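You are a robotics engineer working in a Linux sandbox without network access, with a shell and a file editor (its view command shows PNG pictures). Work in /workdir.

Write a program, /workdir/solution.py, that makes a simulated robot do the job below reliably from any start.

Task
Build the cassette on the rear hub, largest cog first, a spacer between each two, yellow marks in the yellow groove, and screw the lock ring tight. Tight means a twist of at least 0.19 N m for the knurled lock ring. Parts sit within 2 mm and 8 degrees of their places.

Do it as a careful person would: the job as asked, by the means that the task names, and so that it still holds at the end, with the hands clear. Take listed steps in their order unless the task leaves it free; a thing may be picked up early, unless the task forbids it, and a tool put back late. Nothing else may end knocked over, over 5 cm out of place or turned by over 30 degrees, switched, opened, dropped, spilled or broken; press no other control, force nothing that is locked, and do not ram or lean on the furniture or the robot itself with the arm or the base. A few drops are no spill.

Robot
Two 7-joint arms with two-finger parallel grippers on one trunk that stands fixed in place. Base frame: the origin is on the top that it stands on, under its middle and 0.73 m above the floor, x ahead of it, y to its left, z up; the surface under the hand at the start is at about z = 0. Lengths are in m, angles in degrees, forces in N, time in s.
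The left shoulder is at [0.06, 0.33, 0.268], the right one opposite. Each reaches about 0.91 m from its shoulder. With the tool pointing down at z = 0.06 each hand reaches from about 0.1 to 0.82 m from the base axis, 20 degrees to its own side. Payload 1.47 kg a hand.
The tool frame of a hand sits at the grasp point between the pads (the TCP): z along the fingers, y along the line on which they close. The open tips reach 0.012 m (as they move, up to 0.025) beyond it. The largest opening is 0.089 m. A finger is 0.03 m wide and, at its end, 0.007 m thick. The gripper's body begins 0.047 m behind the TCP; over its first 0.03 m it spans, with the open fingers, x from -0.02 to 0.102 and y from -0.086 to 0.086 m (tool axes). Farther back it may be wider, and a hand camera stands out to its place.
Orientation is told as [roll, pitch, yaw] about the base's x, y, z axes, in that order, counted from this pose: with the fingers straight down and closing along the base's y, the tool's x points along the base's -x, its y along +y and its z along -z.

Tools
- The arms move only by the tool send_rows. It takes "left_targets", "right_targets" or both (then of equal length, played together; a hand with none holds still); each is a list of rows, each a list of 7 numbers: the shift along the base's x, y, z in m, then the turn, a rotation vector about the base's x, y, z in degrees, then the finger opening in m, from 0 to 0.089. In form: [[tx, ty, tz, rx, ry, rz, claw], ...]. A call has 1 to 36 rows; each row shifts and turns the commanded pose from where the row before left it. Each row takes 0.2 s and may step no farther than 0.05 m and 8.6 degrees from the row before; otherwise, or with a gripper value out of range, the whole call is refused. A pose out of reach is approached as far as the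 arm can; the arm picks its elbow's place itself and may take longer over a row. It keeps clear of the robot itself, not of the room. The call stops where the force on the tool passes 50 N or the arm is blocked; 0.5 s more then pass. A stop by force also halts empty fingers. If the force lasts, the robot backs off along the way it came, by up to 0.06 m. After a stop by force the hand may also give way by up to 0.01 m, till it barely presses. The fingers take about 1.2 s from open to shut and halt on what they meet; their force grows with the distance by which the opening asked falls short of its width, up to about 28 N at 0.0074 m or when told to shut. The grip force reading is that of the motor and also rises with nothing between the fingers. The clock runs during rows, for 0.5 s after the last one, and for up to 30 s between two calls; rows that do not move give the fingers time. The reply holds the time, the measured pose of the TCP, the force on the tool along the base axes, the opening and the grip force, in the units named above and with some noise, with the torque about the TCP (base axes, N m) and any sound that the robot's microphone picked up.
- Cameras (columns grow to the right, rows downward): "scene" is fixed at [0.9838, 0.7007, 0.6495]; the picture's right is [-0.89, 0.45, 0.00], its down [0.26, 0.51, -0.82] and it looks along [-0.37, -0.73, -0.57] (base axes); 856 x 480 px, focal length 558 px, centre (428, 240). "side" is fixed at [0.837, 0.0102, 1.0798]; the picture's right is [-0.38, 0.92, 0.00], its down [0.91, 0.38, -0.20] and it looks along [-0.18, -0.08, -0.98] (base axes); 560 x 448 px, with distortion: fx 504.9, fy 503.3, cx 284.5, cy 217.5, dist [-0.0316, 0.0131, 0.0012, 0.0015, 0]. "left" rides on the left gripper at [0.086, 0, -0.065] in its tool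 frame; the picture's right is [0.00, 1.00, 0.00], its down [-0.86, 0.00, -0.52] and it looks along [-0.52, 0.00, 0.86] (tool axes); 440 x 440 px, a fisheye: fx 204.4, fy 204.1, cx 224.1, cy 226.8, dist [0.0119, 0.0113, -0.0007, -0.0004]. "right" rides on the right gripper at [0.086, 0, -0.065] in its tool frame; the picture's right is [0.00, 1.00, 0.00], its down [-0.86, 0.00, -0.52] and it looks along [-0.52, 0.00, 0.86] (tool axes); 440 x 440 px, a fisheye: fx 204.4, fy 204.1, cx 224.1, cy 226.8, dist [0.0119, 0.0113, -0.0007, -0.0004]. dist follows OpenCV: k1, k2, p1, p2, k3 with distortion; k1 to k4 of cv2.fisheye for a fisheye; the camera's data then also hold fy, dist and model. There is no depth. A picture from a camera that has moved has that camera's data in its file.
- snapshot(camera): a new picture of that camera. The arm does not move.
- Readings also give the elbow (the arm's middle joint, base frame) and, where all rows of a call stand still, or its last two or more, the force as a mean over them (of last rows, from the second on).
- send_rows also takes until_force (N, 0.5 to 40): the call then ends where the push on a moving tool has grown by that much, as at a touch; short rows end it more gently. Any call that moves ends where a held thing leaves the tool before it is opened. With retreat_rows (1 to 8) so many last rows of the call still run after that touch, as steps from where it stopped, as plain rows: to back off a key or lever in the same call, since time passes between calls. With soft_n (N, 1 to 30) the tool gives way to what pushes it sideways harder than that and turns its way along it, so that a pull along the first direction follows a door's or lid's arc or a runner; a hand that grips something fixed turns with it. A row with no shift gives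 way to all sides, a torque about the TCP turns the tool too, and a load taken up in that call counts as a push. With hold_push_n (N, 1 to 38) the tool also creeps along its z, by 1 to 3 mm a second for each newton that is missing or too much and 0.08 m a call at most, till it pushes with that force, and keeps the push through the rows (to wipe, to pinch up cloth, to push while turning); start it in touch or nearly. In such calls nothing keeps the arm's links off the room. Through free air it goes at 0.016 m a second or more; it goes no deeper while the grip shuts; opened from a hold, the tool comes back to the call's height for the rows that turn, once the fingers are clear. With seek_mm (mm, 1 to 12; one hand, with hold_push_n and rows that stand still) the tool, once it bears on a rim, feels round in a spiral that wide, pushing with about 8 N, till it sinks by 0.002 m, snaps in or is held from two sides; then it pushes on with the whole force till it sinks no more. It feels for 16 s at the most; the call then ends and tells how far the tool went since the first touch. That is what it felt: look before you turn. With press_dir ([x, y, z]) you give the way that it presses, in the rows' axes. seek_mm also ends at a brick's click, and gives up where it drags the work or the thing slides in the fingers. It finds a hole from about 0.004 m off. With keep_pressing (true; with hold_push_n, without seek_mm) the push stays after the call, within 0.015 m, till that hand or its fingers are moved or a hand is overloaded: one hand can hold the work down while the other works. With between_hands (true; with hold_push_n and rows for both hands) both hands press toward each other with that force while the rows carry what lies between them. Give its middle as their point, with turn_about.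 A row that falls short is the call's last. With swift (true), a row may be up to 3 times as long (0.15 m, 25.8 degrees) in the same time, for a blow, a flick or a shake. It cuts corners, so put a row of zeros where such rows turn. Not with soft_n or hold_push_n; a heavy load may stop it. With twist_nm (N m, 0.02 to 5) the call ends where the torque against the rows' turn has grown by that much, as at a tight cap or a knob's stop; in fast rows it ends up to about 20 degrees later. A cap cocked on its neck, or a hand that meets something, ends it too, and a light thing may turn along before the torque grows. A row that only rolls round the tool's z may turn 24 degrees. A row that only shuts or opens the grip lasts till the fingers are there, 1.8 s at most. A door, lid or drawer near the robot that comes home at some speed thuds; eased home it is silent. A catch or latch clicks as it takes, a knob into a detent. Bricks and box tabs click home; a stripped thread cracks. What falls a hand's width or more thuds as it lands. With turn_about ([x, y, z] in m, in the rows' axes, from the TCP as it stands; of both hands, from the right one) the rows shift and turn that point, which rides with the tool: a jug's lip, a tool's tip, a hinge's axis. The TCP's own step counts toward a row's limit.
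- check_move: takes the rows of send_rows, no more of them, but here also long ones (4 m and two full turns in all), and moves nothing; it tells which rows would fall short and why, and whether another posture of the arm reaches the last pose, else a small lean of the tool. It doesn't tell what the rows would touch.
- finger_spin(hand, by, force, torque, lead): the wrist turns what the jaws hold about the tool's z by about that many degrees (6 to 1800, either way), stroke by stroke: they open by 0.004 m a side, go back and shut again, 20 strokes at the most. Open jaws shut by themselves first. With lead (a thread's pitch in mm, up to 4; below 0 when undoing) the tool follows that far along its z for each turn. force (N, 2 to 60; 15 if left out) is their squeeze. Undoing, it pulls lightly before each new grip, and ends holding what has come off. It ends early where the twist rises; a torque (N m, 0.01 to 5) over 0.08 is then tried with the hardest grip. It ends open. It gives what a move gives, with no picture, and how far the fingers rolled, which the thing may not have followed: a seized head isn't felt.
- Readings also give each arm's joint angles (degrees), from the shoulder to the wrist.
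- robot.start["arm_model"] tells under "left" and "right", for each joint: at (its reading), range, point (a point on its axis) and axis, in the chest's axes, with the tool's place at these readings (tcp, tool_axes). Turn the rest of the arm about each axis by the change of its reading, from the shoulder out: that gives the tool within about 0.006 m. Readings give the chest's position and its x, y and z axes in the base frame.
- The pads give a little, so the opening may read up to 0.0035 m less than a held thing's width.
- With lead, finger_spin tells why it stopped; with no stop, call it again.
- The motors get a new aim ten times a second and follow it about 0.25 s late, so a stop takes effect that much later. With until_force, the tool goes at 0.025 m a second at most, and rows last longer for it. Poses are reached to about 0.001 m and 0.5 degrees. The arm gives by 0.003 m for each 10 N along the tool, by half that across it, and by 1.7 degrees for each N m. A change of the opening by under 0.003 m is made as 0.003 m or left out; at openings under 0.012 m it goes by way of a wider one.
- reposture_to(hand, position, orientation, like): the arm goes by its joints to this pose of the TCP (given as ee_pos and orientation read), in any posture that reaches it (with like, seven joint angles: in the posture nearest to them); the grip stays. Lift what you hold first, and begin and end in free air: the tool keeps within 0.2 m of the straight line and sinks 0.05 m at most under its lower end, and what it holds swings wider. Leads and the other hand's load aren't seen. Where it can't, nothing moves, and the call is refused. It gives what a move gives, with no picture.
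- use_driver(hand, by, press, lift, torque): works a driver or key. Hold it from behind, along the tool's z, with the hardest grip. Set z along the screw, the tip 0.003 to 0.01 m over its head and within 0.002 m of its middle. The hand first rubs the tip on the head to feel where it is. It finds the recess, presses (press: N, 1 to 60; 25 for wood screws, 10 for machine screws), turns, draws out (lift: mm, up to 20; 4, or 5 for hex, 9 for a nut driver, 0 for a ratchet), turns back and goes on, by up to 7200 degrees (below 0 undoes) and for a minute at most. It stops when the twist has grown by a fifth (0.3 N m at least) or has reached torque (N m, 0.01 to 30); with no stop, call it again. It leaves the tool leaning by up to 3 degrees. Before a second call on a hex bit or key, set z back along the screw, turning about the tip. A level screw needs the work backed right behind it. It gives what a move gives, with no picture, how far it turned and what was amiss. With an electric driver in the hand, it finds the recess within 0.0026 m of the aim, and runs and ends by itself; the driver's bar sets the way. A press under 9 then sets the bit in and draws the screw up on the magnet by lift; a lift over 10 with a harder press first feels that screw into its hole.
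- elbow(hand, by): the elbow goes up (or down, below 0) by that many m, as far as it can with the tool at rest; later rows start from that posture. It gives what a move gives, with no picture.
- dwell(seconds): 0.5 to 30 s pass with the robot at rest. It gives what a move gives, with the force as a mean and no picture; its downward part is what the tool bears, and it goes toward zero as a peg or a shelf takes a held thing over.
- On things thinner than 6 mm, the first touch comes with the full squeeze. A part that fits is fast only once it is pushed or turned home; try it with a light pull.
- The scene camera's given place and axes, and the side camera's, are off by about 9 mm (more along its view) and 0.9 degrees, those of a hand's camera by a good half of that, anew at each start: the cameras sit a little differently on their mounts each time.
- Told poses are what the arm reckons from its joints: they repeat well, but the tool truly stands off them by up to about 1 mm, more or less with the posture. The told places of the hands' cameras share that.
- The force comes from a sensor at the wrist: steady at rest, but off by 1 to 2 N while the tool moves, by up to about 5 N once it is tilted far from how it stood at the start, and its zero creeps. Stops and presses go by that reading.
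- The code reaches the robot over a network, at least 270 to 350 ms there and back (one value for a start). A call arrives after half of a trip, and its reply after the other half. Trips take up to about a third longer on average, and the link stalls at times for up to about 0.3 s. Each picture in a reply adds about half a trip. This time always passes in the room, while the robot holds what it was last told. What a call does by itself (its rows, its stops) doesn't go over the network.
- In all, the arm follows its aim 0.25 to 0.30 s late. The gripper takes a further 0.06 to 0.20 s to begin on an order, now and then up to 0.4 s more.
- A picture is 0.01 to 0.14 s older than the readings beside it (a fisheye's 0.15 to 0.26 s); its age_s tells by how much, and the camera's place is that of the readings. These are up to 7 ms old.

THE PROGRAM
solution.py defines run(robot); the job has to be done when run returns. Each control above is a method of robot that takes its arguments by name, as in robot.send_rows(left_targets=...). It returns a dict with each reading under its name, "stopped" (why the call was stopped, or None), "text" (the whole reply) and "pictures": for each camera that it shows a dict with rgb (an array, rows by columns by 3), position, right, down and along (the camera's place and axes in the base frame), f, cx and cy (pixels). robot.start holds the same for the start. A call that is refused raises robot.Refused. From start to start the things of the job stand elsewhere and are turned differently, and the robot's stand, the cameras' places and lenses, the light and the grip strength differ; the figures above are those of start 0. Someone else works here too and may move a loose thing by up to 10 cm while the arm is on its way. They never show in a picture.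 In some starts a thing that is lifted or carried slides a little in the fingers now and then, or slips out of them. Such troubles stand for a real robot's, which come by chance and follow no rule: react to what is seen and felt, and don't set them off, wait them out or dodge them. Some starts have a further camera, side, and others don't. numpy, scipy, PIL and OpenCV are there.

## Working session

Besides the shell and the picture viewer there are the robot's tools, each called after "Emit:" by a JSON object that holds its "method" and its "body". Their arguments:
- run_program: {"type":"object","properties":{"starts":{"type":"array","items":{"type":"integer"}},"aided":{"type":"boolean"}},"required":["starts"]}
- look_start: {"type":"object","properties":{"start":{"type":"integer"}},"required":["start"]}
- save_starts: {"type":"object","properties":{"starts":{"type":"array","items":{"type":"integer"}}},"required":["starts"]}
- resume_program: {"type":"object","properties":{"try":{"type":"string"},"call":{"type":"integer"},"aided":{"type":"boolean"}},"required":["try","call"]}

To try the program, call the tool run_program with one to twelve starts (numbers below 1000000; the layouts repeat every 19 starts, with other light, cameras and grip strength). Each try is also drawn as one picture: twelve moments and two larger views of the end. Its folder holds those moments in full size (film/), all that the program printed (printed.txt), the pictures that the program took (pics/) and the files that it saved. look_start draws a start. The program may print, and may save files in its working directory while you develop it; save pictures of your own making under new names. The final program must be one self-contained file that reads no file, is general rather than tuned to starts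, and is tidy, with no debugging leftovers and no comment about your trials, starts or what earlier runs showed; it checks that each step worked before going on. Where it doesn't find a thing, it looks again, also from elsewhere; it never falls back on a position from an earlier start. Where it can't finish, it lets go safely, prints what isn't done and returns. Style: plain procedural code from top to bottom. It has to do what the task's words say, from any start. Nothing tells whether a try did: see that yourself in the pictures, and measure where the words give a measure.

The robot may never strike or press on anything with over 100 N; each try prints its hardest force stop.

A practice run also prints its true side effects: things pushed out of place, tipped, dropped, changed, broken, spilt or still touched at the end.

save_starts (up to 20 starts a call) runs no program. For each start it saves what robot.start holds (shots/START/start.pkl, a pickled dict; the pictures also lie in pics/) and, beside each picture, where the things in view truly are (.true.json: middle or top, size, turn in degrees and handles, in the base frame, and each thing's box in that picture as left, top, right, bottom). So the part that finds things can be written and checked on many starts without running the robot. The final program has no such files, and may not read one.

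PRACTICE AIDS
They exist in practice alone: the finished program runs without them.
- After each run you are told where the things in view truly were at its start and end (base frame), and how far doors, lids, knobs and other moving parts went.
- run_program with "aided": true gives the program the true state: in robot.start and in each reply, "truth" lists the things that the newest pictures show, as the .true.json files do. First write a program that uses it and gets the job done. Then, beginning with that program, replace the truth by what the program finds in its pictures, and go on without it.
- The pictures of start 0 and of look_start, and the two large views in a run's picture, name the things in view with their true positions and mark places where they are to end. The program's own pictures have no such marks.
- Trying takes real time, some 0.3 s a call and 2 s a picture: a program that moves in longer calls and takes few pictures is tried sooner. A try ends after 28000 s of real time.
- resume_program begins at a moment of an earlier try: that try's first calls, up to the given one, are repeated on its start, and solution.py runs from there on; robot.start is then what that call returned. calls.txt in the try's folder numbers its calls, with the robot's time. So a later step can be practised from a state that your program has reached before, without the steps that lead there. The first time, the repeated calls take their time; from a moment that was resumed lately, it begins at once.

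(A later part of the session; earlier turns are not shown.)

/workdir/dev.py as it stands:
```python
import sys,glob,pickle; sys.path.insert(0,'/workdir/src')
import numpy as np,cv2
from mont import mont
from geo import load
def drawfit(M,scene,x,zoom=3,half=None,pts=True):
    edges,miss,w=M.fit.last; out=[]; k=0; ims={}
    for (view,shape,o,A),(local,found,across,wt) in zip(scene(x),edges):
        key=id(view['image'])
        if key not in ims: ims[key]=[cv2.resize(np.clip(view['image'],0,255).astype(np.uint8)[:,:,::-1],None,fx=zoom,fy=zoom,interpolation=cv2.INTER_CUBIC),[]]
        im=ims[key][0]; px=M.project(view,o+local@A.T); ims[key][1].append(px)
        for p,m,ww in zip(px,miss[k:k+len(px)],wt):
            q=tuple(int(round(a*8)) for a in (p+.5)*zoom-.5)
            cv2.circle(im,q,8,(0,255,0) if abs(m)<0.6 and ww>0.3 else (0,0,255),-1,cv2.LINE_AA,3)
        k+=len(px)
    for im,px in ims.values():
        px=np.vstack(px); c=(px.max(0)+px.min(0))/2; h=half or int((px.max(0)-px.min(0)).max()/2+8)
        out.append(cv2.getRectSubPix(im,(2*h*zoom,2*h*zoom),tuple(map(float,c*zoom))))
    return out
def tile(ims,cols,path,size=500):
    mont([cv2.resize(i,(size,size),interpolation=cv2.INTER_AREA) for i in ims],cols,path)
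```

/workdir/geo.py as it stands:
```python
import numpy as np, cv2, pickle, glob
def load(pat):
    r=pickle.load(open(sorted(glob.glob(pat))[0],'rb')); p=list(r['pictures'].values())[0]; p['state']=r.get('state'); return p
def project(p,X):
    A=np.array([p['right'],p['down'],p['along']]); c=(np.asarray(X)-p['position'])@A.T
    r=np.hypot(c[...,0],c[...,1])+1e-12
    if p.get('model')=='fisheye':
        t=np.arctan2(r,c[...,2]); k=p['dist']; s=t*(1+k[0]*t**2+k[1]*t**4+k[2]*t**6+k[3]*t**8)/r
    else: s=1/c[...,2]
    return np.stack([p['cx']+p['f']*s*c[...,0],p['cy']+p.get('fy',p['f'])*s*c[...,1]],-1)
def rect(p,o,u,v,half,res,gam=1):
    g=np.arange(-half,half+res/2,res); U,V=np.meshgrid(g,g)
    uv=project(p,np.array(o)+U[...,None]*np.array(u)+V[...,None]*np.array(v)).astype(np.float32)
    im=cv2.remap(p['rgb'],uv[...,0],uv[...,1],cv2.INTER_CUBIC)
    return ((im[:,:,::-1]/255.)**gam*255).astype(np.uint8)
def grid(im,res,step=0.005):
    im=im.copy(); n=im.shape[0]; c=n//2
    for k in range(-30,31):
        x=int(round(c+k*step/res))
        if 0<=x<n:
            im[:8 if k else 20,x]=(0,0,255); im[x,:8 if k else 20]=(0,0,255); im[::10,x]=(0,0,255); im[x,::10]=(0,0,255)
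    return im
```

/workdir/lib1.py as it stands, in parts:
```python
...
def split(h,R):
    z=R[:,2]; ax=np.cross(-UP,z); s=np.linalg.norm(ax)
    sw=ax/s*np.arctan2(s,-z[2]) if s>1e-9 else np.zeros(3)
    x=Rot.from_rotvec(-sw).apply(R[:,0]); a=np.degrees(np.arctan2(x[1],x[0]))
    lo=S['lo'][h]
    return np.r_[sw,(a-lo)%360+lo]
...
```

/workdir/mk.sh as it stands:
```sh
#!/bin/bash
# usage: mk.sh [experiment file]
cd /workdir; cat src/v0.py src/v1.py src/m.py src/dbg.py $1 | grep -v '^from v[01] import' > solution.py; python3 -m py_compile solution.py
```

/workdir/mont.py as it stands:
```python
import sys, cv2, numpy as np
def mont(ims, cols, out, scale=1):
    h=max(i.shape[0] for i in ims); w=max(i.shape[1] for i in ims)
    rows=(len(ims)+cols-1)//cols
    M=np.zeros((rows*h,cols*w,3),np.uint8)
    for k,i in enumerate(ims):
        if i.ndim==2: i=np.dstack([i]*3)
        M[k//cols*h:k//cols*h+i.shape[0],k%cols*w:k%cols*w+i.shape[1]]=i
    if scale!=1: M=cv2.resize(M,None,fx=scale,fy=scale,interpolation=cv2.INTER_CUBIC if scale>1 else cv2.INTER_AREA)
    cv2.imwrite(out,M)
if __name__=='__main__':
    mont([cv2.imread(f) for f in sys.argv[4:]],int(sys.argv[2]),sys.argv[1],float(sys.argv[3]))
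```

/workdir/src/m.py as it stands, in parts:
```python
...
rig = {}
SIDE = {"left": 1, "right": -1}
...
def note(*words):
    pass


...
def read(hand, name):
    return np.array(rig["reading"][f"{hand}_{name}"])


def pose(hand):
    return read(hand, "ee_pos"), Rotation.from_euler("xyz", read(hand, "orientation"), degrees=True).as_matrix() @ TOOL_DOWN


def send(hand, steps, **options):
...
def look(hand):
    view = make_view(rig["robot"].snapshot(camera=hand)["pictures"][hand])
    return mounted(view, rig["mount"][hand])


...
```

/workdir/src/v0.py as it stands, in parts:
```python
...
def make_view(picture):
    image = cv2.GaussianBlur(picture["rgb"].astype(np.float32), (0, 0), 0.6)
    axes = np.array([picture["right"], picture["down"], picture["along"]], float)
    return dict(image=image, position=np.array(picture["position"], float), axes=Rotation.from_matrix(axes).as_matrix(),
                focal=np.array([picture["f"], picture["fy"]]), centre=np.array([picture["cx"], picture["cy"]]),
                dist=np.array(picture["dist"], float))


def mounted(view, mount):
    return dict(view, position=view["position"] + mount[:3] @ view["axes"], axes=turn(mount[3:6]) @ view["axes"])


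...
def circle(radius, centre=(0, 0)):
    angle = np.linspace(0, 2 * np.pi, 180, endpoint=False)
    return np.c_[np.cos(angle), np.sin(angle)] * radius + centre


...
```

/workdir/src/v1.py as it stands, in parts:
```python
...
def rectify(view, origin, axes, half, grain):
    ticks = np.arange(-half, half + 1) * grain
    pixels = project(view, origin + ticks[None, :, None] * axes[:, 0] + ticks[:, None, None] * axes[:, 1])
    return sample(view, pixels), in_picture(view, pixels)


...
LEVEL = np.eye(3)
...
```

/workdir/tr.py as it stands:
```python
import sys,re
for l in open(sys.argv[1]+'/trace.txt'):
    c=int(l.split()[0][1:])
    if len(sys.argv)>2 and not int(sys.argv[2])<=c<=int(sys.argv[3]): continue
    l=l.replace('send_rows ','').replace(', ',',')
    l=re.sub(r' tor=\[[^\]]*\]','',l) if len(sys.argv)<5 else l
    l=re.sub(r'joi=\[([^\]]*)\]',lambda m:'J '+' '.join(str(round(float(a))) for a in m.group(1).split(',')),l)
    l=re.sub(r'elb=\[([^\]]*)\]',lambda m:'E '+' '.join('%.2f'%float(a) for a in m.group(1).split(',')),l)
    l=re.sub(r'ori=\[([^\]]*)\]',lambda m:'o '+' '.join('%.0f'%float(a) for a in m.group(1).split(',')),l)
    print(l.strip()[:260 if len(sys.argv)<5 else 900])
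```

```bash
cd /workdir && for s in 0 6; do echo == $s; grep -v -E '^ |hub (left|right)|rack again|plan|go miss' runs/013_start$s/log.txt| cut -c1-150 | sed 's/  */ /g' | awk '/ flat 14/{f=1} f' | head -42; done
```

```text
== 0
[642s c305 p50] flat 14 0.681 0.701 [ 443.73 -174.7 21.95] 36.68
[647s c308 p50] picked 0.0015 [-0.4 0.2 0. ]
[653s c312 p51] in hand 0.0995 0.142 [-1.16 5.47 0.09] [ 0.26 0.75 -0.12]
[658s c315 p51] entered 0 [ 0.38 -1.18 134.12 -0.11] [ 0.9 -0.9 1.2] True
[660s c317 p52] in hand 0.116 0.181 [-0.79 7.47 -0.32] [ 0.44 -0.66 -3.02]
[663s c319 p52] entered 1 [ -0.53 2.18 134.63 0.41] [-0.8 -0.2 1.1] True
[664s c321 p53] in hand 0.12 0.207 [ 4.43 9.22 -0.01] [ -0.85 0.62 -15.26]
[678s c324 p53] entered 2 [ 0.12 -0.11 125.56 0.17] [-0.4 0.1 1. ] True
[680s c326 p54] in hand 0.161 0.242 [ 8.47 -6.02 0.07] [ 0.97 1.47 15.79]
[684s c328 p54] entered 3 [ 0.83 0.5 129.99 0.06] [0. 0.3 0.6] True
[686s c330 p55] in hand 0.238 0.247 [4.21 5.12 0.02] [-0.71 0.56 9.87]
[699s c333 p55] entered 4 [ -0.48 1.44 125.52 -0.21] [-0.1 -0.1 0.5] True
[701s c335 p56] in hand 0.189 0.216 [ 2.68 -3.48 -0.85] [-1.05 -1.29 -8.3 ]
[706s c337 p56] entered 5 [ 0.2 -0.22 126.45 -0. ] [-0.3 -0.2 0.4] True
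[707s c339 p57] in hand 0.229 0.236 [ 3. 0.13 -0.02] [ 0.14 0.76 -2.31]
[712s c341 p57] entered 6 [ 0.71 -0.01 126.05 -0.01] [ 0.2 -0.3 0.7] True
[713s c343 p58] in hand 0.22 0.188 [ 3.09 0.17 -0.28] [-0.07 -0.27 -1.59]
[718s c345 p58] entered 7 [ 1.22 -0.37 121.07 0.08] [ 2.1 -0.6 0.1] False
[720s c346 p58] down 116.00 [ 1.2 -0.63 117.68 -0.32] [ 4.6 -0.1 1.3] False
[730s c350 p59] seated 14 0.396 [-0.2 -0.05 5.75] [-0.04 0.32 0.77]
[742s c356 p60] spacer 0.855 0.894 [553.23 281.91 22.46]
[748s c359 p60] picked 0.0414 [-1.2 0.5 -0.3]
[756s c363 p61] in hand 0.808 0.87 [-1.51 -0.83 0.07] [ 0.03 -0.36 -0. ]
[763s c366 p61] entered 0 [ 0.28 -0.25 121.79 -177.54] [-1. 0.8 -0.3] False
[764s c367 p61] down 118.00 [ 0.28 0.01 119.31 -177.54] [-1.1 0.6 -0.5] False
[767s c370 p62] spacer seated 0.448 [ 0.15 -0.21 -3.02] [0.95 0.26 0. ]
[776s c375 p63] flat 13 0.105 0.133 [ 636.92 -174.47 22.03] -13.88
[786s c378 p63] picked 0.0359 [-0.1 -0.3 0.4]
[792s c382 p64] in hand 0.104 0.148 [-8.64 0.84 0.07] [-0.13 0.07 -5.4 ]
[798s c385 p64] entered 0 [ 0.69 -0.2 141.5 -0.28] [-0.6 -0.4 1.2] True
[799s c387 p65] in hand 0.134 0.189 [ 7.16 -3.04 0.37] [ 0.09 -0.04 -12.12]
[803s c389 p65] entered 1 [ 5.32 -3.27 141.14 -0.35] [-0.3 0.1 0.3] True
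[804s c391 p66] in hand 0.121 0.193 [-6.68 4.35 -0.1 ] [-0.75 0.61 -5.52]
[808s c393 p66] entered 2 [ -3.09 3.57 141.41 0.26] [-0.1 -0.9 1.1] True
[809s c395 p67] in hand 0.129 0.148 [-6.27 -1.97 0.11] [-0.34 -0.11 9.3 ]
[812s c397 p67] entered 3 [ 0.02 5. 141.24 0.26] [-0.2 -0.2 0.6] True
[814s c399 p68] in hand 0.166 0.254 [0.63 0.08 0.2 ] [-0.34 0.29 0.84]
[817s c401 p68] entered 4 [ -0.39 2.62 140.93 0.22] [-0.7 -0.5 1.2] True
[818s c403 p69] in hand 0.178 0.259 [-0.38 -0.34 0.51] [-0.33 0.48 -0.65]
[822s c405 p69] entered 5 [ 0.01 3.04 140.45 0.46] [-0.6 -0.3 1. ] True
[823s c407 p70] in hand 0.171 0.247 [-0.56 -0.14 0.2 ] [-0.55 -1.02 -0.17]
[826s c409 p70] entered 6 [ 0.05 3.03 140.08 0.05] [-0.4 -0.3 0.8] True
== 6
[648s c307 p51] flat 14 0.695 0.746 [ 446.85 -111.89 22.13] 32.02
[655s c310 p51] picked 0.0604 [-0.2 -0.3 0.3]
[667s c315 p52] in hand 0.658 0.879 [ 0.66 -0.31 -0.01] [0.15 0.7 0.03]
[676s c318 p52] entered 0 [ 0.05 -0.03 120.74 -0.06] [-0.1 0.1 -0.2] False
[677s c319 p52] down 116.00 [ 0.6 -0.03 117.34 -0.06] [0.4 0.4 0.3] False
[684s c323 p53] seated 14 0.769 [ 0.24 -0.14 0.9 ] [-0.19 0.05 -0.1 ]
[694s c328 p54] spacer 0.828 0.913 [544.38 390.66 22.41]
[699s c331 p54] picked 0.0416 [ 0. -0.4 0.2]
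[707s c335 p55] in hand 0.807 0.779 [-2.32 0.74 0.14] [-0.07 -0.69 -0. ]
[714s c338 p55] entered 0 [ 0.32 0.33 121.67 -162.14] [-1. -0.3 -0.1] False
[716s c339 p55] down 118.00 [ 0.52 0.43 119.87 -162.14] [-0.5 -0.4 0.2] False
[718s c342 p56] spacer seated 0.628 [ 0.05 -0.16 -2.66] [ 0.69 0.19 -0. ]
[729s c347 p57] flat 13 0.611 0.648 [ 629.74 -120.81 22.01] -53.41
[736s c350 p57] picked 0 [-0.4 -0.5 1. ]
[737s c351 p57] Traceback (most recent call last):
RuntimeError: the right arm stopped: stopped in row 3 (right hand): the held thing left the tool; the commanded pose is now the measured one

[737s c351 p57] real 1009.11
```

```bash
cd /workdir && python3 tr.py runs/013_start0 303 309; python3 tr.py runs/013_start6 345 351; cat > t.py <<'E'
from dev import *
import pickle
ims=[]
for f in ('013_start0/s050_right','013_start0/s051_right','013_start6/s051_right','013_start6/s052_right','013_start6/s057_right','013_start2/s050_right'):
    r=pickle.load(open(f'runs/{f}.pkl','rb')); ims.append(list(r['pictures'].values())[0]['rgb'][:,:,::-1].copy())
tile(ims,3,'v/a.png',520)
E
python3 t.py
```

```text
c303 right n=14 t=640.1 ee_=[0.4471,-0.1751,0.1989] o 0 0 67 for=[-0.4,0.0,0.3] gri=0.0729 fin=0.0 J -6 -9 26 131 5 58 131 E 0.06 -0.31 0.57
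c304 right n=3 t=641.6 ee_=[0.4546,-0.1558,0.1011] o 0 -0 67 for=[-0.3,0.4,0.4] gri=0.0729 fin=0.0 J -4 4 28 135 -3 41 139 E 0.13 -0.31 0.56
c306 right n=2 t=643.4 ee_=[0.4429,-0.1756,0.0515] o -0 -0 63 for=[0.0,0.2,0.2] gri=0.0729 fin=0.1 J -4 9 26 141 -8 31 145 E 0.15 -0.31 0.55
c307 right n=4 t=645.1 ee_=[0.444,-0.1747,0.0416] o 0 -0 62 for=[-0.1,0.2,0.2] gri=0.0729 fin=0.0 J -4 11 25 140 -9 30 146 E 0.16 -0.32 0.55
c308 right n=1 t=647.1 ee_=[0.4454,-0.173,0.0481] o -0 -0 63 for=[-0.4,0.2,0.0] gri=0.0015 fin=24.8 J -4 10 25 140 -8 31 146 E 0.16 -0.31 0.55 stopped in row 1 (right hand): the held thing left the tool; the commanded pose is now the measured one
c309 right n=2 t=648.4 ee_=[0.4438,-0.174,0.0557] o -0 -0 63 for=[-0.2,0.2,-0.4] gri=0.0015 fin=24.0 J -4 8 26 141 -7 32 145 E 0.15 -0.31 0.55
c345 right n=8 t=726.3 ee_=[0.6314,-0.1207,0.2001] o 0 0 120 for=[0.2,0.3,-0.1] gri=0.0705 fin=0.1 J 8 30 16 83 -8 69 85 E 0.24 -0.29 0.50
c346 right n=3 t=728.6 ee_=[0.6211,-0.105,0.1012] o 0 0 120 for=[-0.1,-0.1,-0.2] gri=0.0705 fin=0.0 J 10 34 15 92 -10 55 88 E 0.26 -0.28 0.48
c348 right n=2 t=731.3 ee_=[0.6301,-0.1209,0.0522] o -0 0 120 for=[0.2,0.1,0.5] gri=0.0705 fin=0.0 J 10 39 13 93 -11 49 87 E 0.28 -0.28 0.46
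c349 right n=4 t=733.1 ee_=[0.6295,-0.121,0.0413] o 0 0 120 for=[0.2,0.0,0.1] gri=0.0705 fin=0.2 J 10 40 13 93 -11 48 87 E 0.28 -0.28 0.46
c350 right n=1 t=735.5 ee_=[0.6298,-0.1205,0.0461] o -0 0 120 for=[-0.4,-0.5,1.0] gri=0.0 fin=21.9 J 10 40 13 93 -11 49 87 E 0.28 -0.28 0.46 stopped in row 1 (right hand): the held thing left the tool; the commanded pose is now the measured one
c351 right n=3 t=736.8 ee_=[0.6298,-0.1205,0.0542] o -0 0 120 for=[0.4,0.2,-0.4] gri=0.0 fin=22.4 J 10 39 13 93 -11 50 87 E 0.28 -0.28 0.47 stopped in row 3 (right hand): the held thing left the tool; the commanded pose is now the measured one
```

View /workdir/v/a.png

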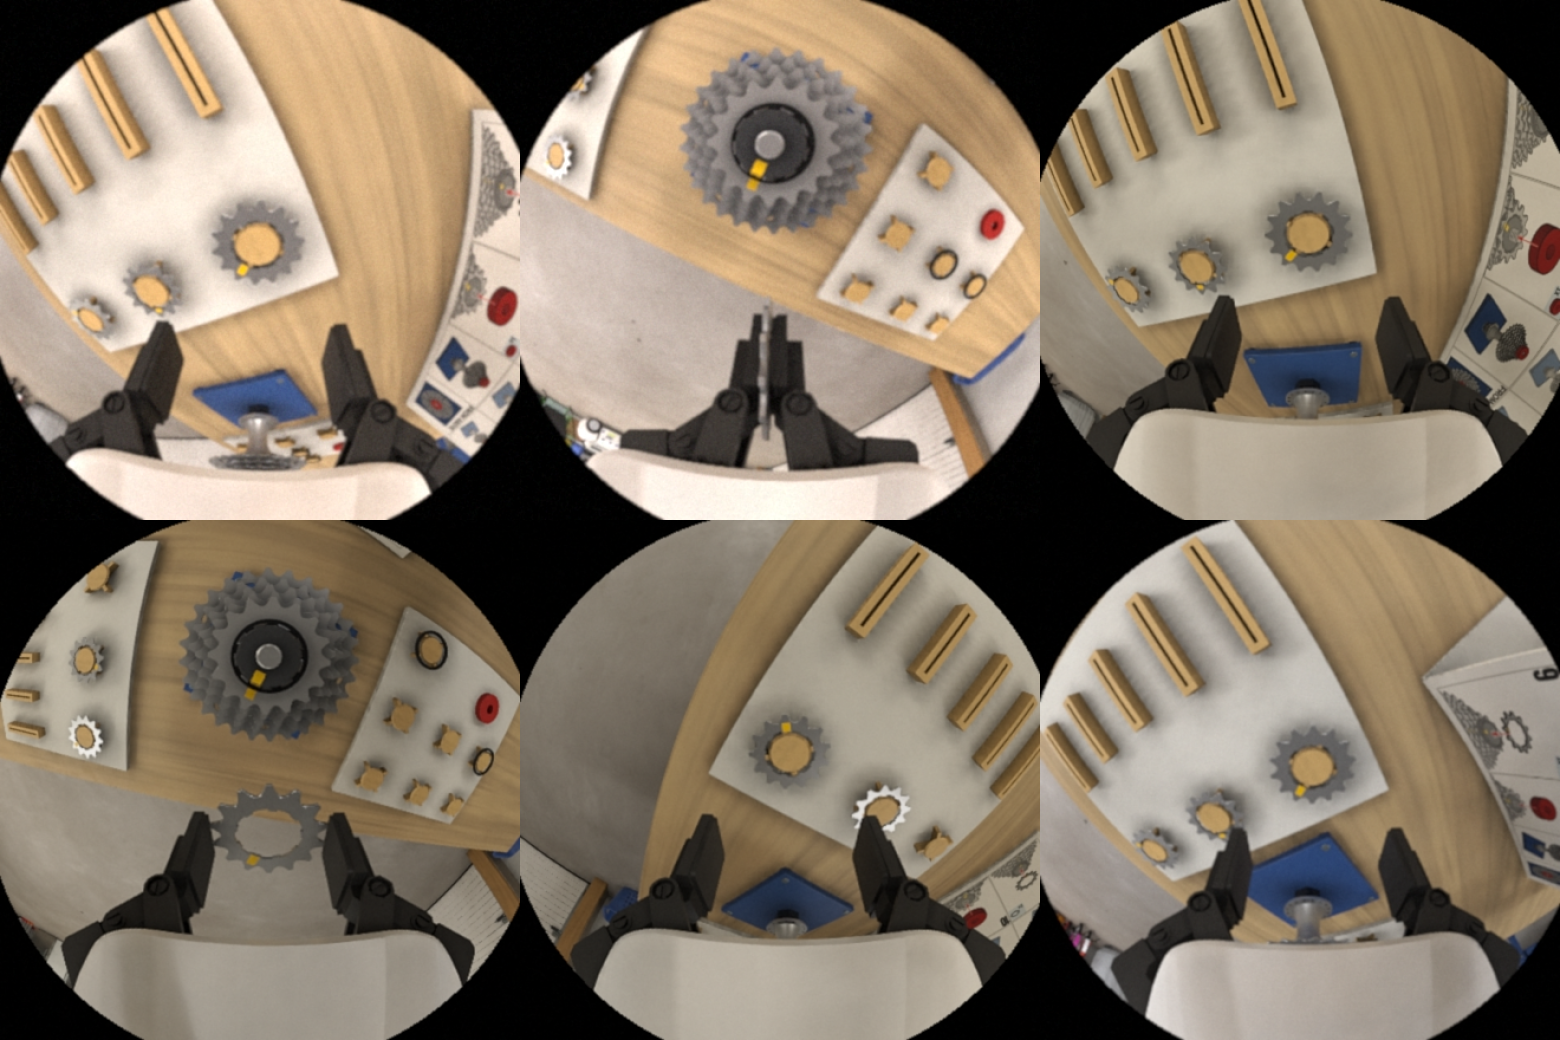

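```bash
cd /workdir && for s in 3 10; do echo == $s; grep -v -E '^ |hub (left|right)|rack again|plan|go miss|rack [0-9]' runs/013_start$s/log.txt| cut -c1-150 | sed 's/  */ /g' | awk '/ spacer 0/{f=1} f' | grep -E 'spacer|in hand|picked 0.0[2-9]|entered|down' | head -24; done; python3 tr.py runs/013_start10 68 86
```

```text
== 3
[152s c73 p19] spacer 0.817 0.916 [674.76 320.38 22.46]
[158s c76 p19] picked 0.0414 [-0.3 -0.1 -0.1]
[167s c80 p20] in hand 0.826 0.831 [ 0.03 -0.12 -0.12] [ 0.08 -0.8 0. ]
[175s c83 p20] entered 0 [ 0.14 0.21 121.67 177.57] [-0.3 0.2 -0.2] False
[178s c84 p20] down 93.00 [ 0.14 0.18 97.77 177.57] [ 0. -0.2 0.5] True
[182s c87 p21] spacer seated 0.508 [ 0.51 -0.16 -1.18] [ 0.49 -0.11 0. ]
[242s c114 p24] entered 0 [ 0.23 -0.24 121.32 0.06] [-0.5 1.7 0.4] False
[244s c115 p24] down 106.00 [ 0.14 -0.45 107.41 -0.04] [-0.9 1.6 2.7] False
[270s c127 p26] spacer 0.817 0.907 [666.88 240.74 22.45]
[276s c130 p26] picked 0.0414 [-0.4 0.1 0.3]
[286s c134 p27] in hand 0.838 0.82 [ 0.29 -0.64 -0.11] [-0.26 -1.07 -0. ]
[293s c137 p27] entered 0 [ 0.23 -0.32 125.26 177.87] [0.1 0.1 0.8] True
[294s c138 p27] down 98.00 [ 0.2 0.27 123.06 177.87] [ 0. -0.1 0.5] True
[297s c141 p28] spacer seated 0.0732 [-0.02 0.17 4.5 ] [ 0.33 -0.03 0. ]
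[361s c168 p31] entered 0 [ 0.69 0.31 121.47 0.3 ] [-0.3 -0.4 0.1] False
[362s c169 p31] down 111.00 [ 0.39 0.17 112.46 -0.2 ] [-0.6 0.2 2.1] False
[387s c180 p33] spacer 0.802 0.903 [587.44 248.67 22.5 ]
[393s c183 p33] picked 0.041 [ 0.1 -0.3 0.1]
[401s c187 p34] in hand 0.256 0.201 [ 3.51 2.41 -0.39] [-0.2 -1.18 -0. ]
[407s c190 p34] entered 0 [ -0.16 0.18 126.62 177.57] [-0.9 0. 0.3] True
[409s c192 p35] in hand 0.252 0.261 [ 1.59 -5.62 -0.49] [ 0.51 -0.74 0. ]
[414s c194 p35] entered 1 [ 1.12 0.84 124.78 178.17] [0.8 0.3 0.5] True
[416s c195 p35] down 103.00 [ 1.93 0.99 121.67 177.87] [3.1 0.2 0. ] True
[419s c198 p36] spacer seated 0.063 [-0.03 -0.11 -2.84] [-0.38 0.1 0. ]
== 10
[152s c73 p19] spacer 0.818 0.876 [604.56 246.16 22.41]
[157s c76 p19] picked 0.0417 [-0.2 -0.2 2.7]
[165s c80 p20] in hand 0.533 0.493 [-4.73 1.01 -0.24] [ 0.01 4.18 -0.02]
[172s c83 p20] entered 0 [ 0.6 -0.35 124.16 1.27] [-0.2 0.2 0.2] True
[175s c84 p20] down 93.00 [ 0.33 -0.15 114.16 1.37] [-0.2 0.2 0.8] True
[178s c87 p21] spacer seated 0.0806 [-0.12 0.28 6.14] [-0.38 0.08 -0. ]
[241s c114 p24] entered 0 [ -0.04 -0.58 131.24 0.04] [ 1.6 -1.2 0.7] True
[246s c118 p25] entered 1 [ 0.39 -0.5 131.64 0.16] [ 1.2 -1.1 0.8] True
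[251s c122 p26] entered 2 [ 0.35 0.81 131.57 -0.22] [ 1.7 -0.8 1.5] True
[256s c126 p27] entered 3 [ 0.62 0.3 131.51 -0.08] [ 2. -1.2 0.7] True
[261s c130 p28] entered 4 [ 0.18 0.23 131.75 -0.23] [ 1.3 -1. 1.1] True
[267s c134 p29] entered 5 [ 0.61 -0.89 130.79 -0.28] [ 1.3 -1.4 1.3] True
[272s c138 p30] entered 6 [ 0.14 -0.56 131.04 -0.18] [ 1.8 -1.4 0.6] True
[277s c142 p31] entered 7 [ -0.13 -0.64 131.36 -0.18] [ 1.7 -1.2 0.7] True
c68 reposture_to right n=0 t=142.0 ee_=[0.5597,-0.4002,0.2804] o 0 0 180 for=[-0.3,0.3,0.2] gri=0.03 fin=0.1 J -22 5 14 102 -1 73 -7 E 0.14 -0.35 0.56
c69 left n=3 t=143.4 ee_=[0.5363,0.234,0.24] o 90 -0 -175 for=[1.4,-1.4,0.1] gri=0.012 fin=0.0 J -40 24 23 119 74 92 -51 E 0.20 0.42 0.52
c70 left n=12 t=146.7 ee_=[0.5604,0.3996,0.28] o 0 -0 -180 for=[-0.3,0.2,0.2] gri=0.012 fin=0.1 J -26 6 18 102 -2 73 -6 E 0.14 0.35 0.56
c71 left n=11 t=150.1 ee_=[0.6048,0.2466,0.1991] o 0 0 -90 for=[-0.4,0.3,0.2] gri=0.056 fin=0.0 J -6 17 16 100 -5 63 102 E 0.20 0.33 0.53
c72 left n=3 t=151.6 ee_=[0.6034,0.2264,0.1002] o 0 0 -90 for=[-0.1,0.3,0.6] gri=0.056 fin=0.1 J -5 25 18 107 -10 50 107 E 0.23 0.33 0.51
c74 left n=2 t=153.5 ee_=[0.6051,0.2462,0.0554] o 0 0 -90 for=[-0.3,0.2,0.2] gri=0.056 fin=0.0 J -6 29 16 109 -11 43 106 E 0.25 0.33 0.50
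c75 left n=4 t=155.3 ee_=[0.6046,0.2462,0.0438] o 0 0 -90 for=[-0.2,0.1,0.3] gri=0.056 fin=0.0 J -5 31 15 109 -12 42 106 E 0.25 0.33 0.49
c76 left n=1 t=157.1 ee_=[0.6048,0.2465,0.0445] o -0 -0 -90 for=[-0.2,-0.2,2.7] gri=0.0417 fin=20.1 J -6 31 16 108 -11 42 106 E 0.25 0.34 0.49
c77 left n=3 t=158.6 ee_=[0.6042,0.2459,0.0572] o 0 0 -90 for=[-0.2,0.1,-0.1] gri=0.0417 fin=20.1 J -6 29 16 109 -11 43 106 E 0.25 0.33 0.50
c78 left n=3 t=160.2 ee_=[0.6037,0.2466,0.1904] o 0 0 -90 for=[-0.1,0.3,-0.3] gri=0.0417 fin=20.0 J -6 18 17 102 -6 62 103 E 0.20 0.33 0.53
c79 left n=21 t=165.2 ee_=[0.5421,0.1796,0.1797] o 0 0 95 for=[0.1,0.3,0.0] gri=0.0417 fin=20.0 J -24 13 44 113 -10 58 -60 E 0.17 0.34 0.54
c81 left n=3 t=167.2 ee_=[0.5489,0.0898,0.172] o -0 -0 95 for=[-0.1,0.6,-0.1] gri=0.0417 fin=19.8 J -11 22 43 104 -18 61 -46 E 0.21 0.32 0.52
c82 left n=4 t=168.9 ee_=[0.5491,0.0895,0.157] o 0 0 95 for=[-0.2,-0.1,-0.2] gri=0.0417 fin=19.7 J -12 24 43 105 -18 58 -46 E 0.22 0.33 0.52
c83 left n=12 t=172.5 ee_=[0.5498,0.0894,0.146] o 0 -0 95 for=[-0.2,0.2,0.2] gri=0.0417 fin=19.9 J -10 25 42 105 -20 57 -46 E 0.22 0.32 0.52 stopped in row 12 (left hand): the force on the tool changed by as much as was asked; the commanded pose now lies on th
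c84 left n=10 t=174.7 ee_=[0.5495,0.0896,0.136] o 0 -0 95 for=[-0.2,0.2,0.8] gri=0.0417 fin=19.5 J -10 25 41 106 -20 56 -45 E 0.23 0.32 0.52 stopped in row 7 (left hand): the force on the tool changed by as much as was asked; the commanded pose now lies on the
c85 left n=1 t=176.2 ee_=[0.5495,0.0896,0.1359] o 0 -0 95 for=[-0.1,0.2,0.4] gri=0.0512 fin=0.0 J -10 26 41 106 -20 56 -45 E 0.23 0.32 0.52
c86 left n=3 t=177.7 ee_=[0.549,0.0891,0.181] o 0 -0 95 for=[-0.3,0.2,0.2] gri=0.0512 fin=0.1 J -11 22 43 103 -17 62 -47 E 0.21 0.32 0.53
```

```bash
cd /workdir && cat > pv.py <<'E'
# usage: pv.py cols size spec...   spec = run_start/sNNN[:cx,cy,half]
import sys,glob,pickle,cv2,numpy as np
from dev import tile
cols,size=int(sys.argv[1]),int(sys.argv[2]); ims=[]
for spec in sys.argv[3:]:
    name,*c=spec.split(':')
    for f in sorted(glob.glob(f'runs/{name}_*.pkl')):
        im=list(pickle.load(open(f,'rb'))['pictures'].values())[0]['rgb'][:,:,::-1].copy()
        if c: x,y,h=map(int,c[0].split(',')); im=cv2.getRectSubPix(im,(2*h,2*h),(x,y))
        im=cv2.resize(im,(size,size),interpolation=cv2.INTER_CUBIC); cv2.putText(im,f[5:-4],(3,14),0,0.45,(0,0,255),1,cv2.LINE_AA); ims.append(im)
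tile(ims,cols,'v/a.png',size)
E
python3 pv.py 4 400 013_start10/s019:220,200,100 013_start10/s020:220,240,100 013_start10/s021:220,250,100 013_start10/s024:220,130,100 013_start3/s027:220,240,100 013_start3/s028:220,250,100 013_start3/s033:220,200,100 013_start3/s034:220,240,100; python3 tr.py runs/013_start3 181 186; ls runs/013_start3 | grep -v pkl; tail -5 runs/013_start3/calls.txt | cut -c1-200
```

```text
c181 left n=2 t=388.6 ee_=[0.5879,0.249,0.0557] o -0 -0 -90 for=[-0.3,-0.3,0.3] gri=0.0559 fin=0.1 J -17 29 28 112 -19 43 111 E 0.24 0.36 0.50
c182 left n=5 t=390.5 ee_=[0.5869,0.2488,0.0433] o -0 0 -90 for=[-0.4,-0.1,0.1] gri=0.0559 fin=0.0 J -16 30 27 113 -20 42 112 E 0.25 0.36 0.50
c183 left n=1 t=392.8 ee_=[0.5869,0.2489,0.0436] o 0 0 -90 for=[0.1,-0.3,0.1] gri=0.041 fin=26.5 J -16 30 27 113 -20 42 112 E 0.25 0.36 0.50
c184 left n=3 t=394.3 ee_=[0.5871,0.2484,0.0592] o 0 0 -90 for=[-0.3,-0.2,-0.4] gri=0.041 fin=26.0 J -17 28 27 113 -18 43 112 E 0.24 0.36 0.50
c185 left n=3 t=395.8 ee_=[0.5879,0.2492,0.1896] o -0 0 -90 for=[0.2,-0.2,-0.3] gri=0.041 fin=26.8 J -21 17 33 105 -10 61 106 E 0.19 0.35 0.54
c186 left n=21 t=400.9 ee_=[0.5633,0.1037,0.1788] o -0 -0 95 for=[-0.3,-0.2,0.0] gri=0.041 fin=26.7 J -27 33 62 101 -32 66 -40 E 0.24 0.37 0.50
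calls.txt
film
film.png
log.txt
pics
printed.txt
solution.py
trace.txt
251 510.0 s snapshot
252 511.3 s send_rows
253 513.6 s send_rows
254 514.9 s send_rows
255 515.2 s snapshot
```

View /workdir/v/a.png

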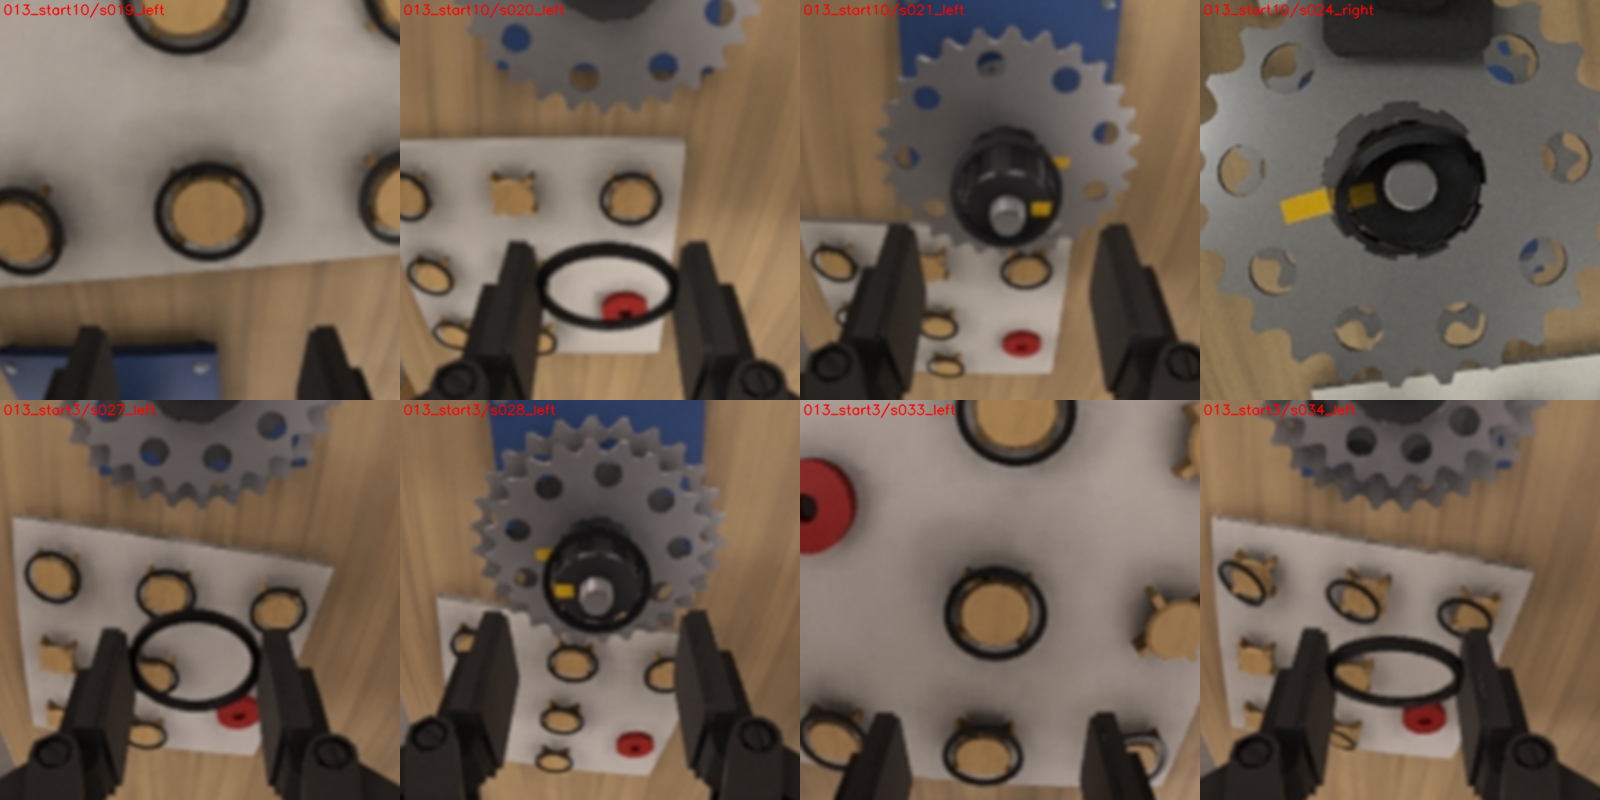

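```bash
cd /workdir && cat > t.py <<'E'
from dev import *
from v1 import *
def V(f):
    r=pickle.load(open(glob.glob(f'runs/{f}_*.pkl')[0],'rb')); h=list(r['pictures'])[0]
    return mounted(make_view(r['pictures'][h]),r['rig']['mount'][h]),r
def rect(v,o,half=0.035,g=0.00015,axes=LEVEL):
    im,_=rectify(v,np.array(o),axes,int(half/g),g); im=np.clip(im,0,255).astype(np.uint8)[::-1,:,::-1].copy(); n=im.shape[0]//2
    for r in (0.010,0.0178,0.0208,0.025,0.03):
        for a in range(0,360,10): cv2.circle(im,(int(n+r/g*np.cos(np.radians(a))),int(n+r/g*np.sin(np.radians(a)))),1,(0,0,255),-1)
    return im
if __name__=='__main__':
  ims=[]
  for f,o in (('013_start2/s059',[0.564,0.134]),('013_start2/s059',[0.572,0.213]),('013_start2/s065',[0.572,0.213]),('013_start2/s065',[0.580,0.293]),('013_start2/s053',[0.572,0.213]),('013_start2/s047',[0.572,0.213]),('013_start2/s062',[0.487,-0.181]),('013_start2/s062',[0.671,-0.184])):
    v,r=V(f); ims.append(rect(v,[*o,0.021])); print(v['position'])
  tile(ims,4,'v/a.png',400)
E
python3 t.py
```

```text
[0.56257658 0.19651848 0.16568405]
[0.56257658 0.19651848 0.16568405]
[0.4948431  0.32441933 0.16529276]
[0.4948431  0.32441933 0.16529276]
[0.64963729 0.2683161  0.1657809 ]
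[0.48484308 0.20632324 0.16460794]
[ 0.59123393 -0.25536488  0.17309307]
[ 0.59123393 -0.25536488  0.17309307]
```

View /workdir/v/a.png

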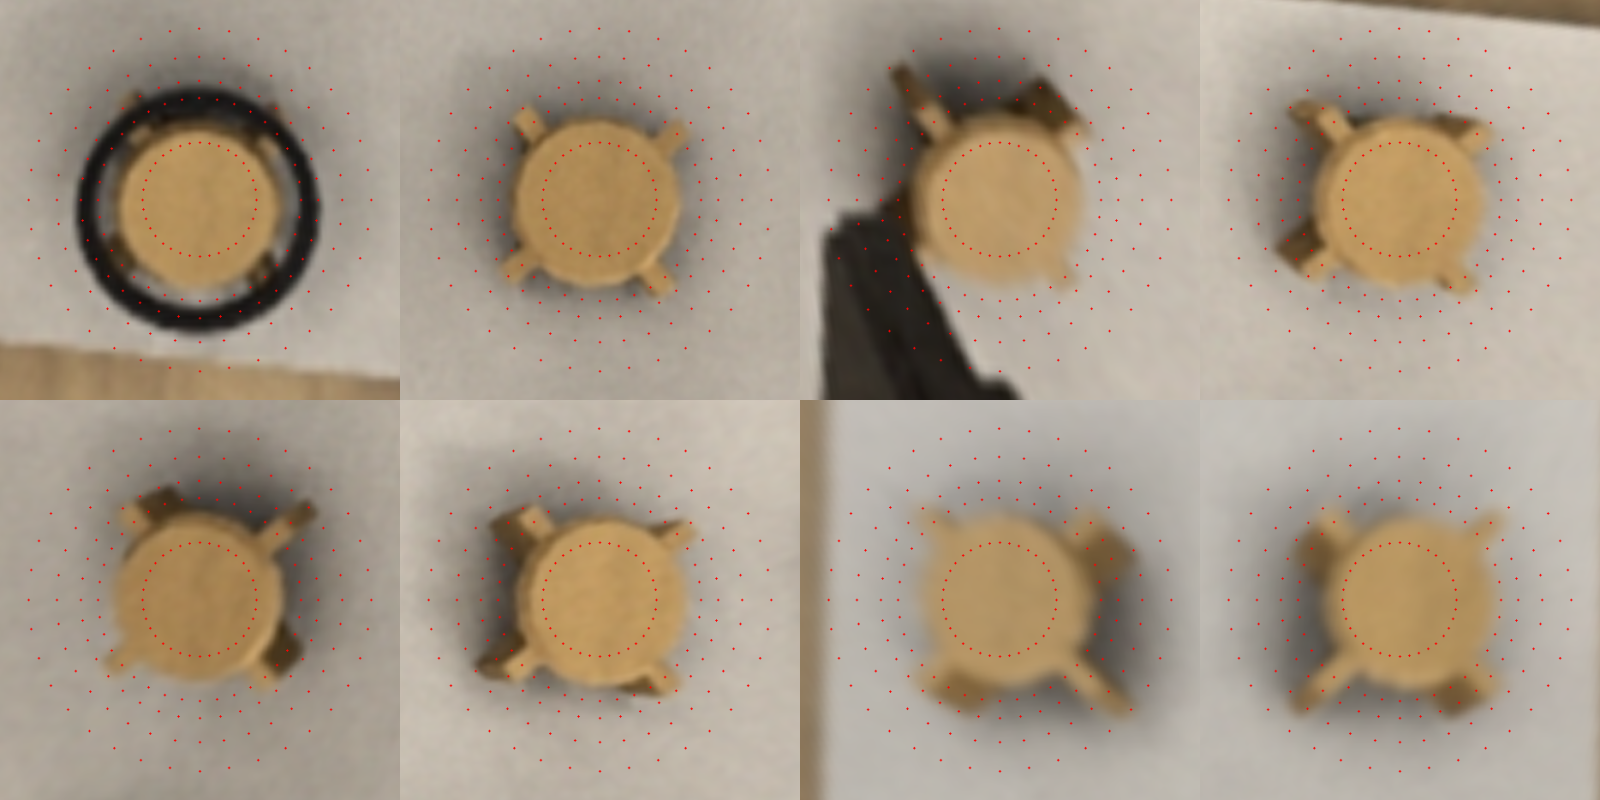

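```bash
cd /workdir && cp t.py tv.py && cat > t.py <<'E'
from tv import *
def top(v,o,half=0.17,g=0.0007):
    im,_=rectify(v,np.array(o),LEVEL,int(half/g),g); im=np.clip(im,0,255).astype(np.uint8)[::-1,:,::-1].copy(); n=im.shape[0]//2
    for i in np.arange(-8,9)*0.02/g:
        for j in np.arange(-8,9)*0.02/g: cv2.circle(im,(int(n+i),int(n+j)),1,(0,0,255),-1)
    return im
ims=[]
for f,o in (('013_start3/s027',[0.587,0.25]),('013_start3/s033',[0.587,0.25]),('013_start3/s034',[0.587,0.25]),('013_start10/s019',[0.597,0.328]),('013_start10/s020',[0.597,0.328]),('013_start10/s021',[0.597,0.328])):
    v,r=V(f); ims.append(top(v,[*o,0.006]))
tile(ims,3,'v/a.png',520)
E
python3 t.py; ls runs/013_start3/film; cat runs/013_start3/printed.txt | head -5
```

```text
00_0s.png
01_28s.png
02_55s.png
03_86s.png
04_111s.png
05_140s.png
06_167s.png
07_217s.png
08_280s.png
09_349s.png
10_432s.png
11_516s.png
~~~~~~~^^^^^^^^^^^^^
  File "solution.py", line 493, in fit_upright_cog
    insert_upright(teeth, seat, grasp)
    ~~~~~~~~~~~~~~^^^^^^^^^^^^^^^^^^^^
  File "solution.py", line 543, in insert_upright
```

View /workdir/v/a.png

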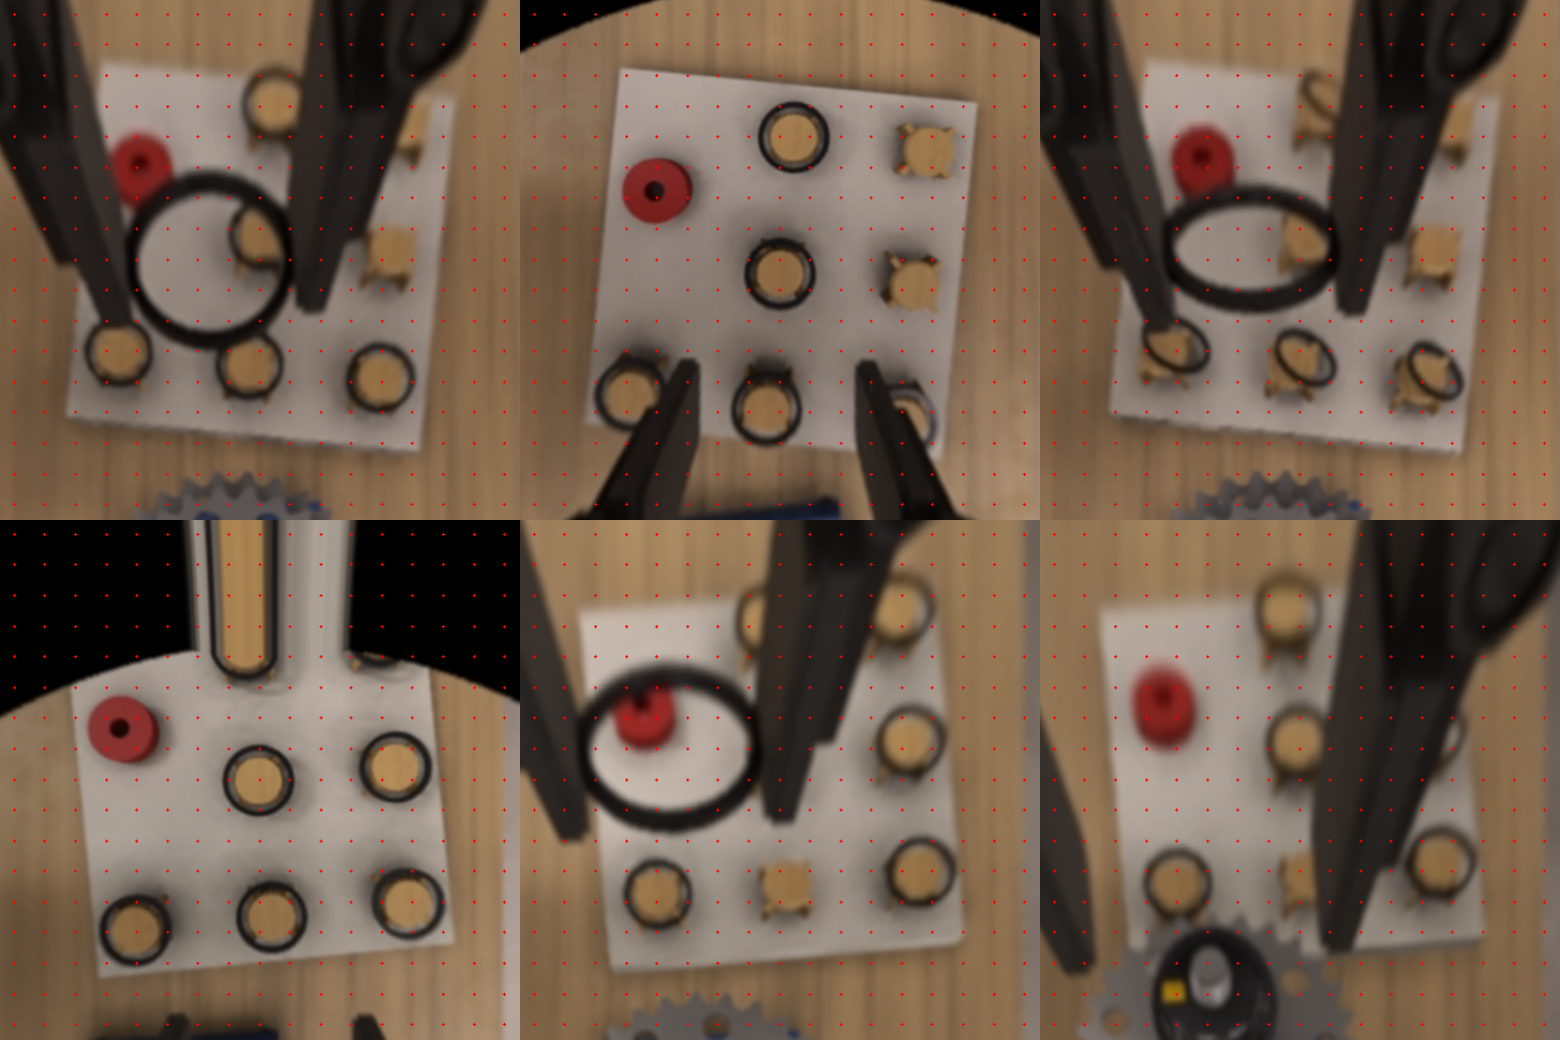

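```bash
cd /workdir && cat > e.py <<'E'
def experiment(robot):
    rig.update(robot=robot, reading=robot.start, opening={"left":0.0,"right":0.03}, mount=dict.fromkeys(SIDE, np.zeros(6)))
    look("left")
    for dz,n in ((0.005,3),(0.01,3),(0.04,2)):
        for k in range(n):
            send("left",[np.r_[0,0,dz,0,0,0]])
            send("left",[np.zeros(6)]*3)
            note(pose("left")[0]*1e3, rig["reading"]["left_mean force"], read("left","torque"), read("left","gripper_width"), rig["reading"]["stopped"])
            look("left")
E
./mk.sh e.py
```

```text
(no output)
```

Emit:
{"method": "resume_program", "body": {"try": "013_start3", "call": 183, "aided": true}}

```text
start 3: the program ran to its end; ended at 419 s after 25 calls; force stops 0; side effects: cs spacer4 is still touched; picture: runs/014_start3/film.png
truly, at the start (base frame, m): rear hub middle [0.569, 0.019, 0.068], turned 97.0 degrees; twenty eight tooth cog middle [0.474, -0.279, 0.067], turned -90.0 degrees; twenty four tooth cog middle [0.526, -0.279, 0.059], turned -90.0 degrees; twenty one tooth cog middle [0.682, -0.28, 0.053], turned -90.0 degrees; eighteen tooth cog middle [0.578, -0.28, 0.047], turned -90.0 degrees; sixteen tooth cog middle [0.63, -0.28, 0.043], turned -90.0 degrees; fourteen tooth cog middle [0.487, -0.149, 0.022], turned 125.0 degrees; thirteen tooth cog middle [0.671, -0.15, 0.022], turned 40.0 degrees; twelve tooth cog middle [0.579, -0.15, 0.022], turned 160.0 degrees; cassette spacer middle [0.659, 0.163, 0.023], turned 84.0 degrees; cassette spacer middle [0.667, 0.242, 0.023], turned 84.0 degrees; cassette spacer middle [0.674, 0.322, 0.023], turned 84.0 degrees; cassette spacer middle [0.579, 0.17, 0.023], turned 84.0 degrees; cassette spacer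 middle [0.587, 0.25, 0.023], turned 84.0 degrees; cassette spacer middle [0.595, 0.33, 0.023], turned 84.0 degrees; cassette spacer middle [0.499, 0.178, 0.023], turned 84.0 degrees
truly, at the end (base frame, m): rear hub middle [0.569, 0.019, 0.068], turned 97.0 degrees; twenty eight tooth cog middle [0.569, 0.019, 0.093], turned 97.0 degrees; twenty four tooth cog middle [0.569, 0.019, 0.098], turned 99.0 degrees; twenty one tooth cog middle [0.569, 0.02, 0.103], turned 97.0 degrees; eighteen tooth cog middle [0.577, -0.28, 0.047], turned -90.0 degrees; sixteen tooth cog middle [0.629, -0.28, 0.043], turned -90.0 degrees; fourteen tooth cog middle [0.486, -0.149, 0.022], turned 125.0 degrees; thirteen tooth cog middle [0.67, -0.15, 0.022], turned 40.0 degrees; twelve tooth cog middle [0.578, -0.15, 0.022], turned 160.0 degrees; cassette spacer middle [0.67, 0.169, 0.019], turned 91.0 degrees; cassette spacer middle [0.569, 0.019, 0.1], turned -92.0 degrees; cassette spacer middle [0.569, 0.019, 0.095], turned -91.0 degrees; cassette spacer middle [0.59, 0.177, 0.019], turned 88.0 degrees; cassette spacer middle [0.587, 0.251, 0.154], turned 89.0 degrees; cassette spacer middle [0.606, 0.336, 0.019], turned 85.0 degrees; cassette spacer middle [0.51, 0.186, 0.019], turned 86.0 degrees
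```

```bash
cd /workdir; cat runs/014_start3/log.txt; python3 pv.py 4 400 013_start3/s033:220,220,130 014_start3/s00[1-7]:220,250,130
```

```text
[396s c3 p1] [586.7 248.8  48.6] [-0.35, -0.14, -0.43] [ 0.02 -0.02  0.  ] 0.041 None
[399s c6 p2] [586.8 248.7  53.6] [-0.3, -0.04, -0.15] [ 0.01 -0.03  0.  ] 0.041 None
[402s c9 p3] [586.9 248.7  58.8] [-0.18, -0.09, -0.27] [ 0.01 -0.03  0.  ] 0.041 None
[405s c12 p4] [586.9 248.7  68.7] [-0.22, -0.38, 0.17] [ 0.06 -0.03  0.  ] 0.041 None
[408s c15 p5] [586.6 248.4  78.3] [-0.22, -0.27, -0.11] [ 0.04 -0.03  0.  ] 0.041 None
[412s c18 p6] [586.7 248.5  89.1] [-0.22, -0.13, 0.15] [ 0.01 -0.03  0.  ] 0.041 None
[415s c21 p7] [587.2 248.6 129.1] [-0.42, -0.14, 0.07] [ 0.02 -0.03  0.  ] 0.041 None
[418s c24 p8] [587.  248.7 169. ] [-0.01, 0.01, 0.02] [-0.01 -0.01  0.  ] 0.041 None
[418s c25 p9] real 47.60
```

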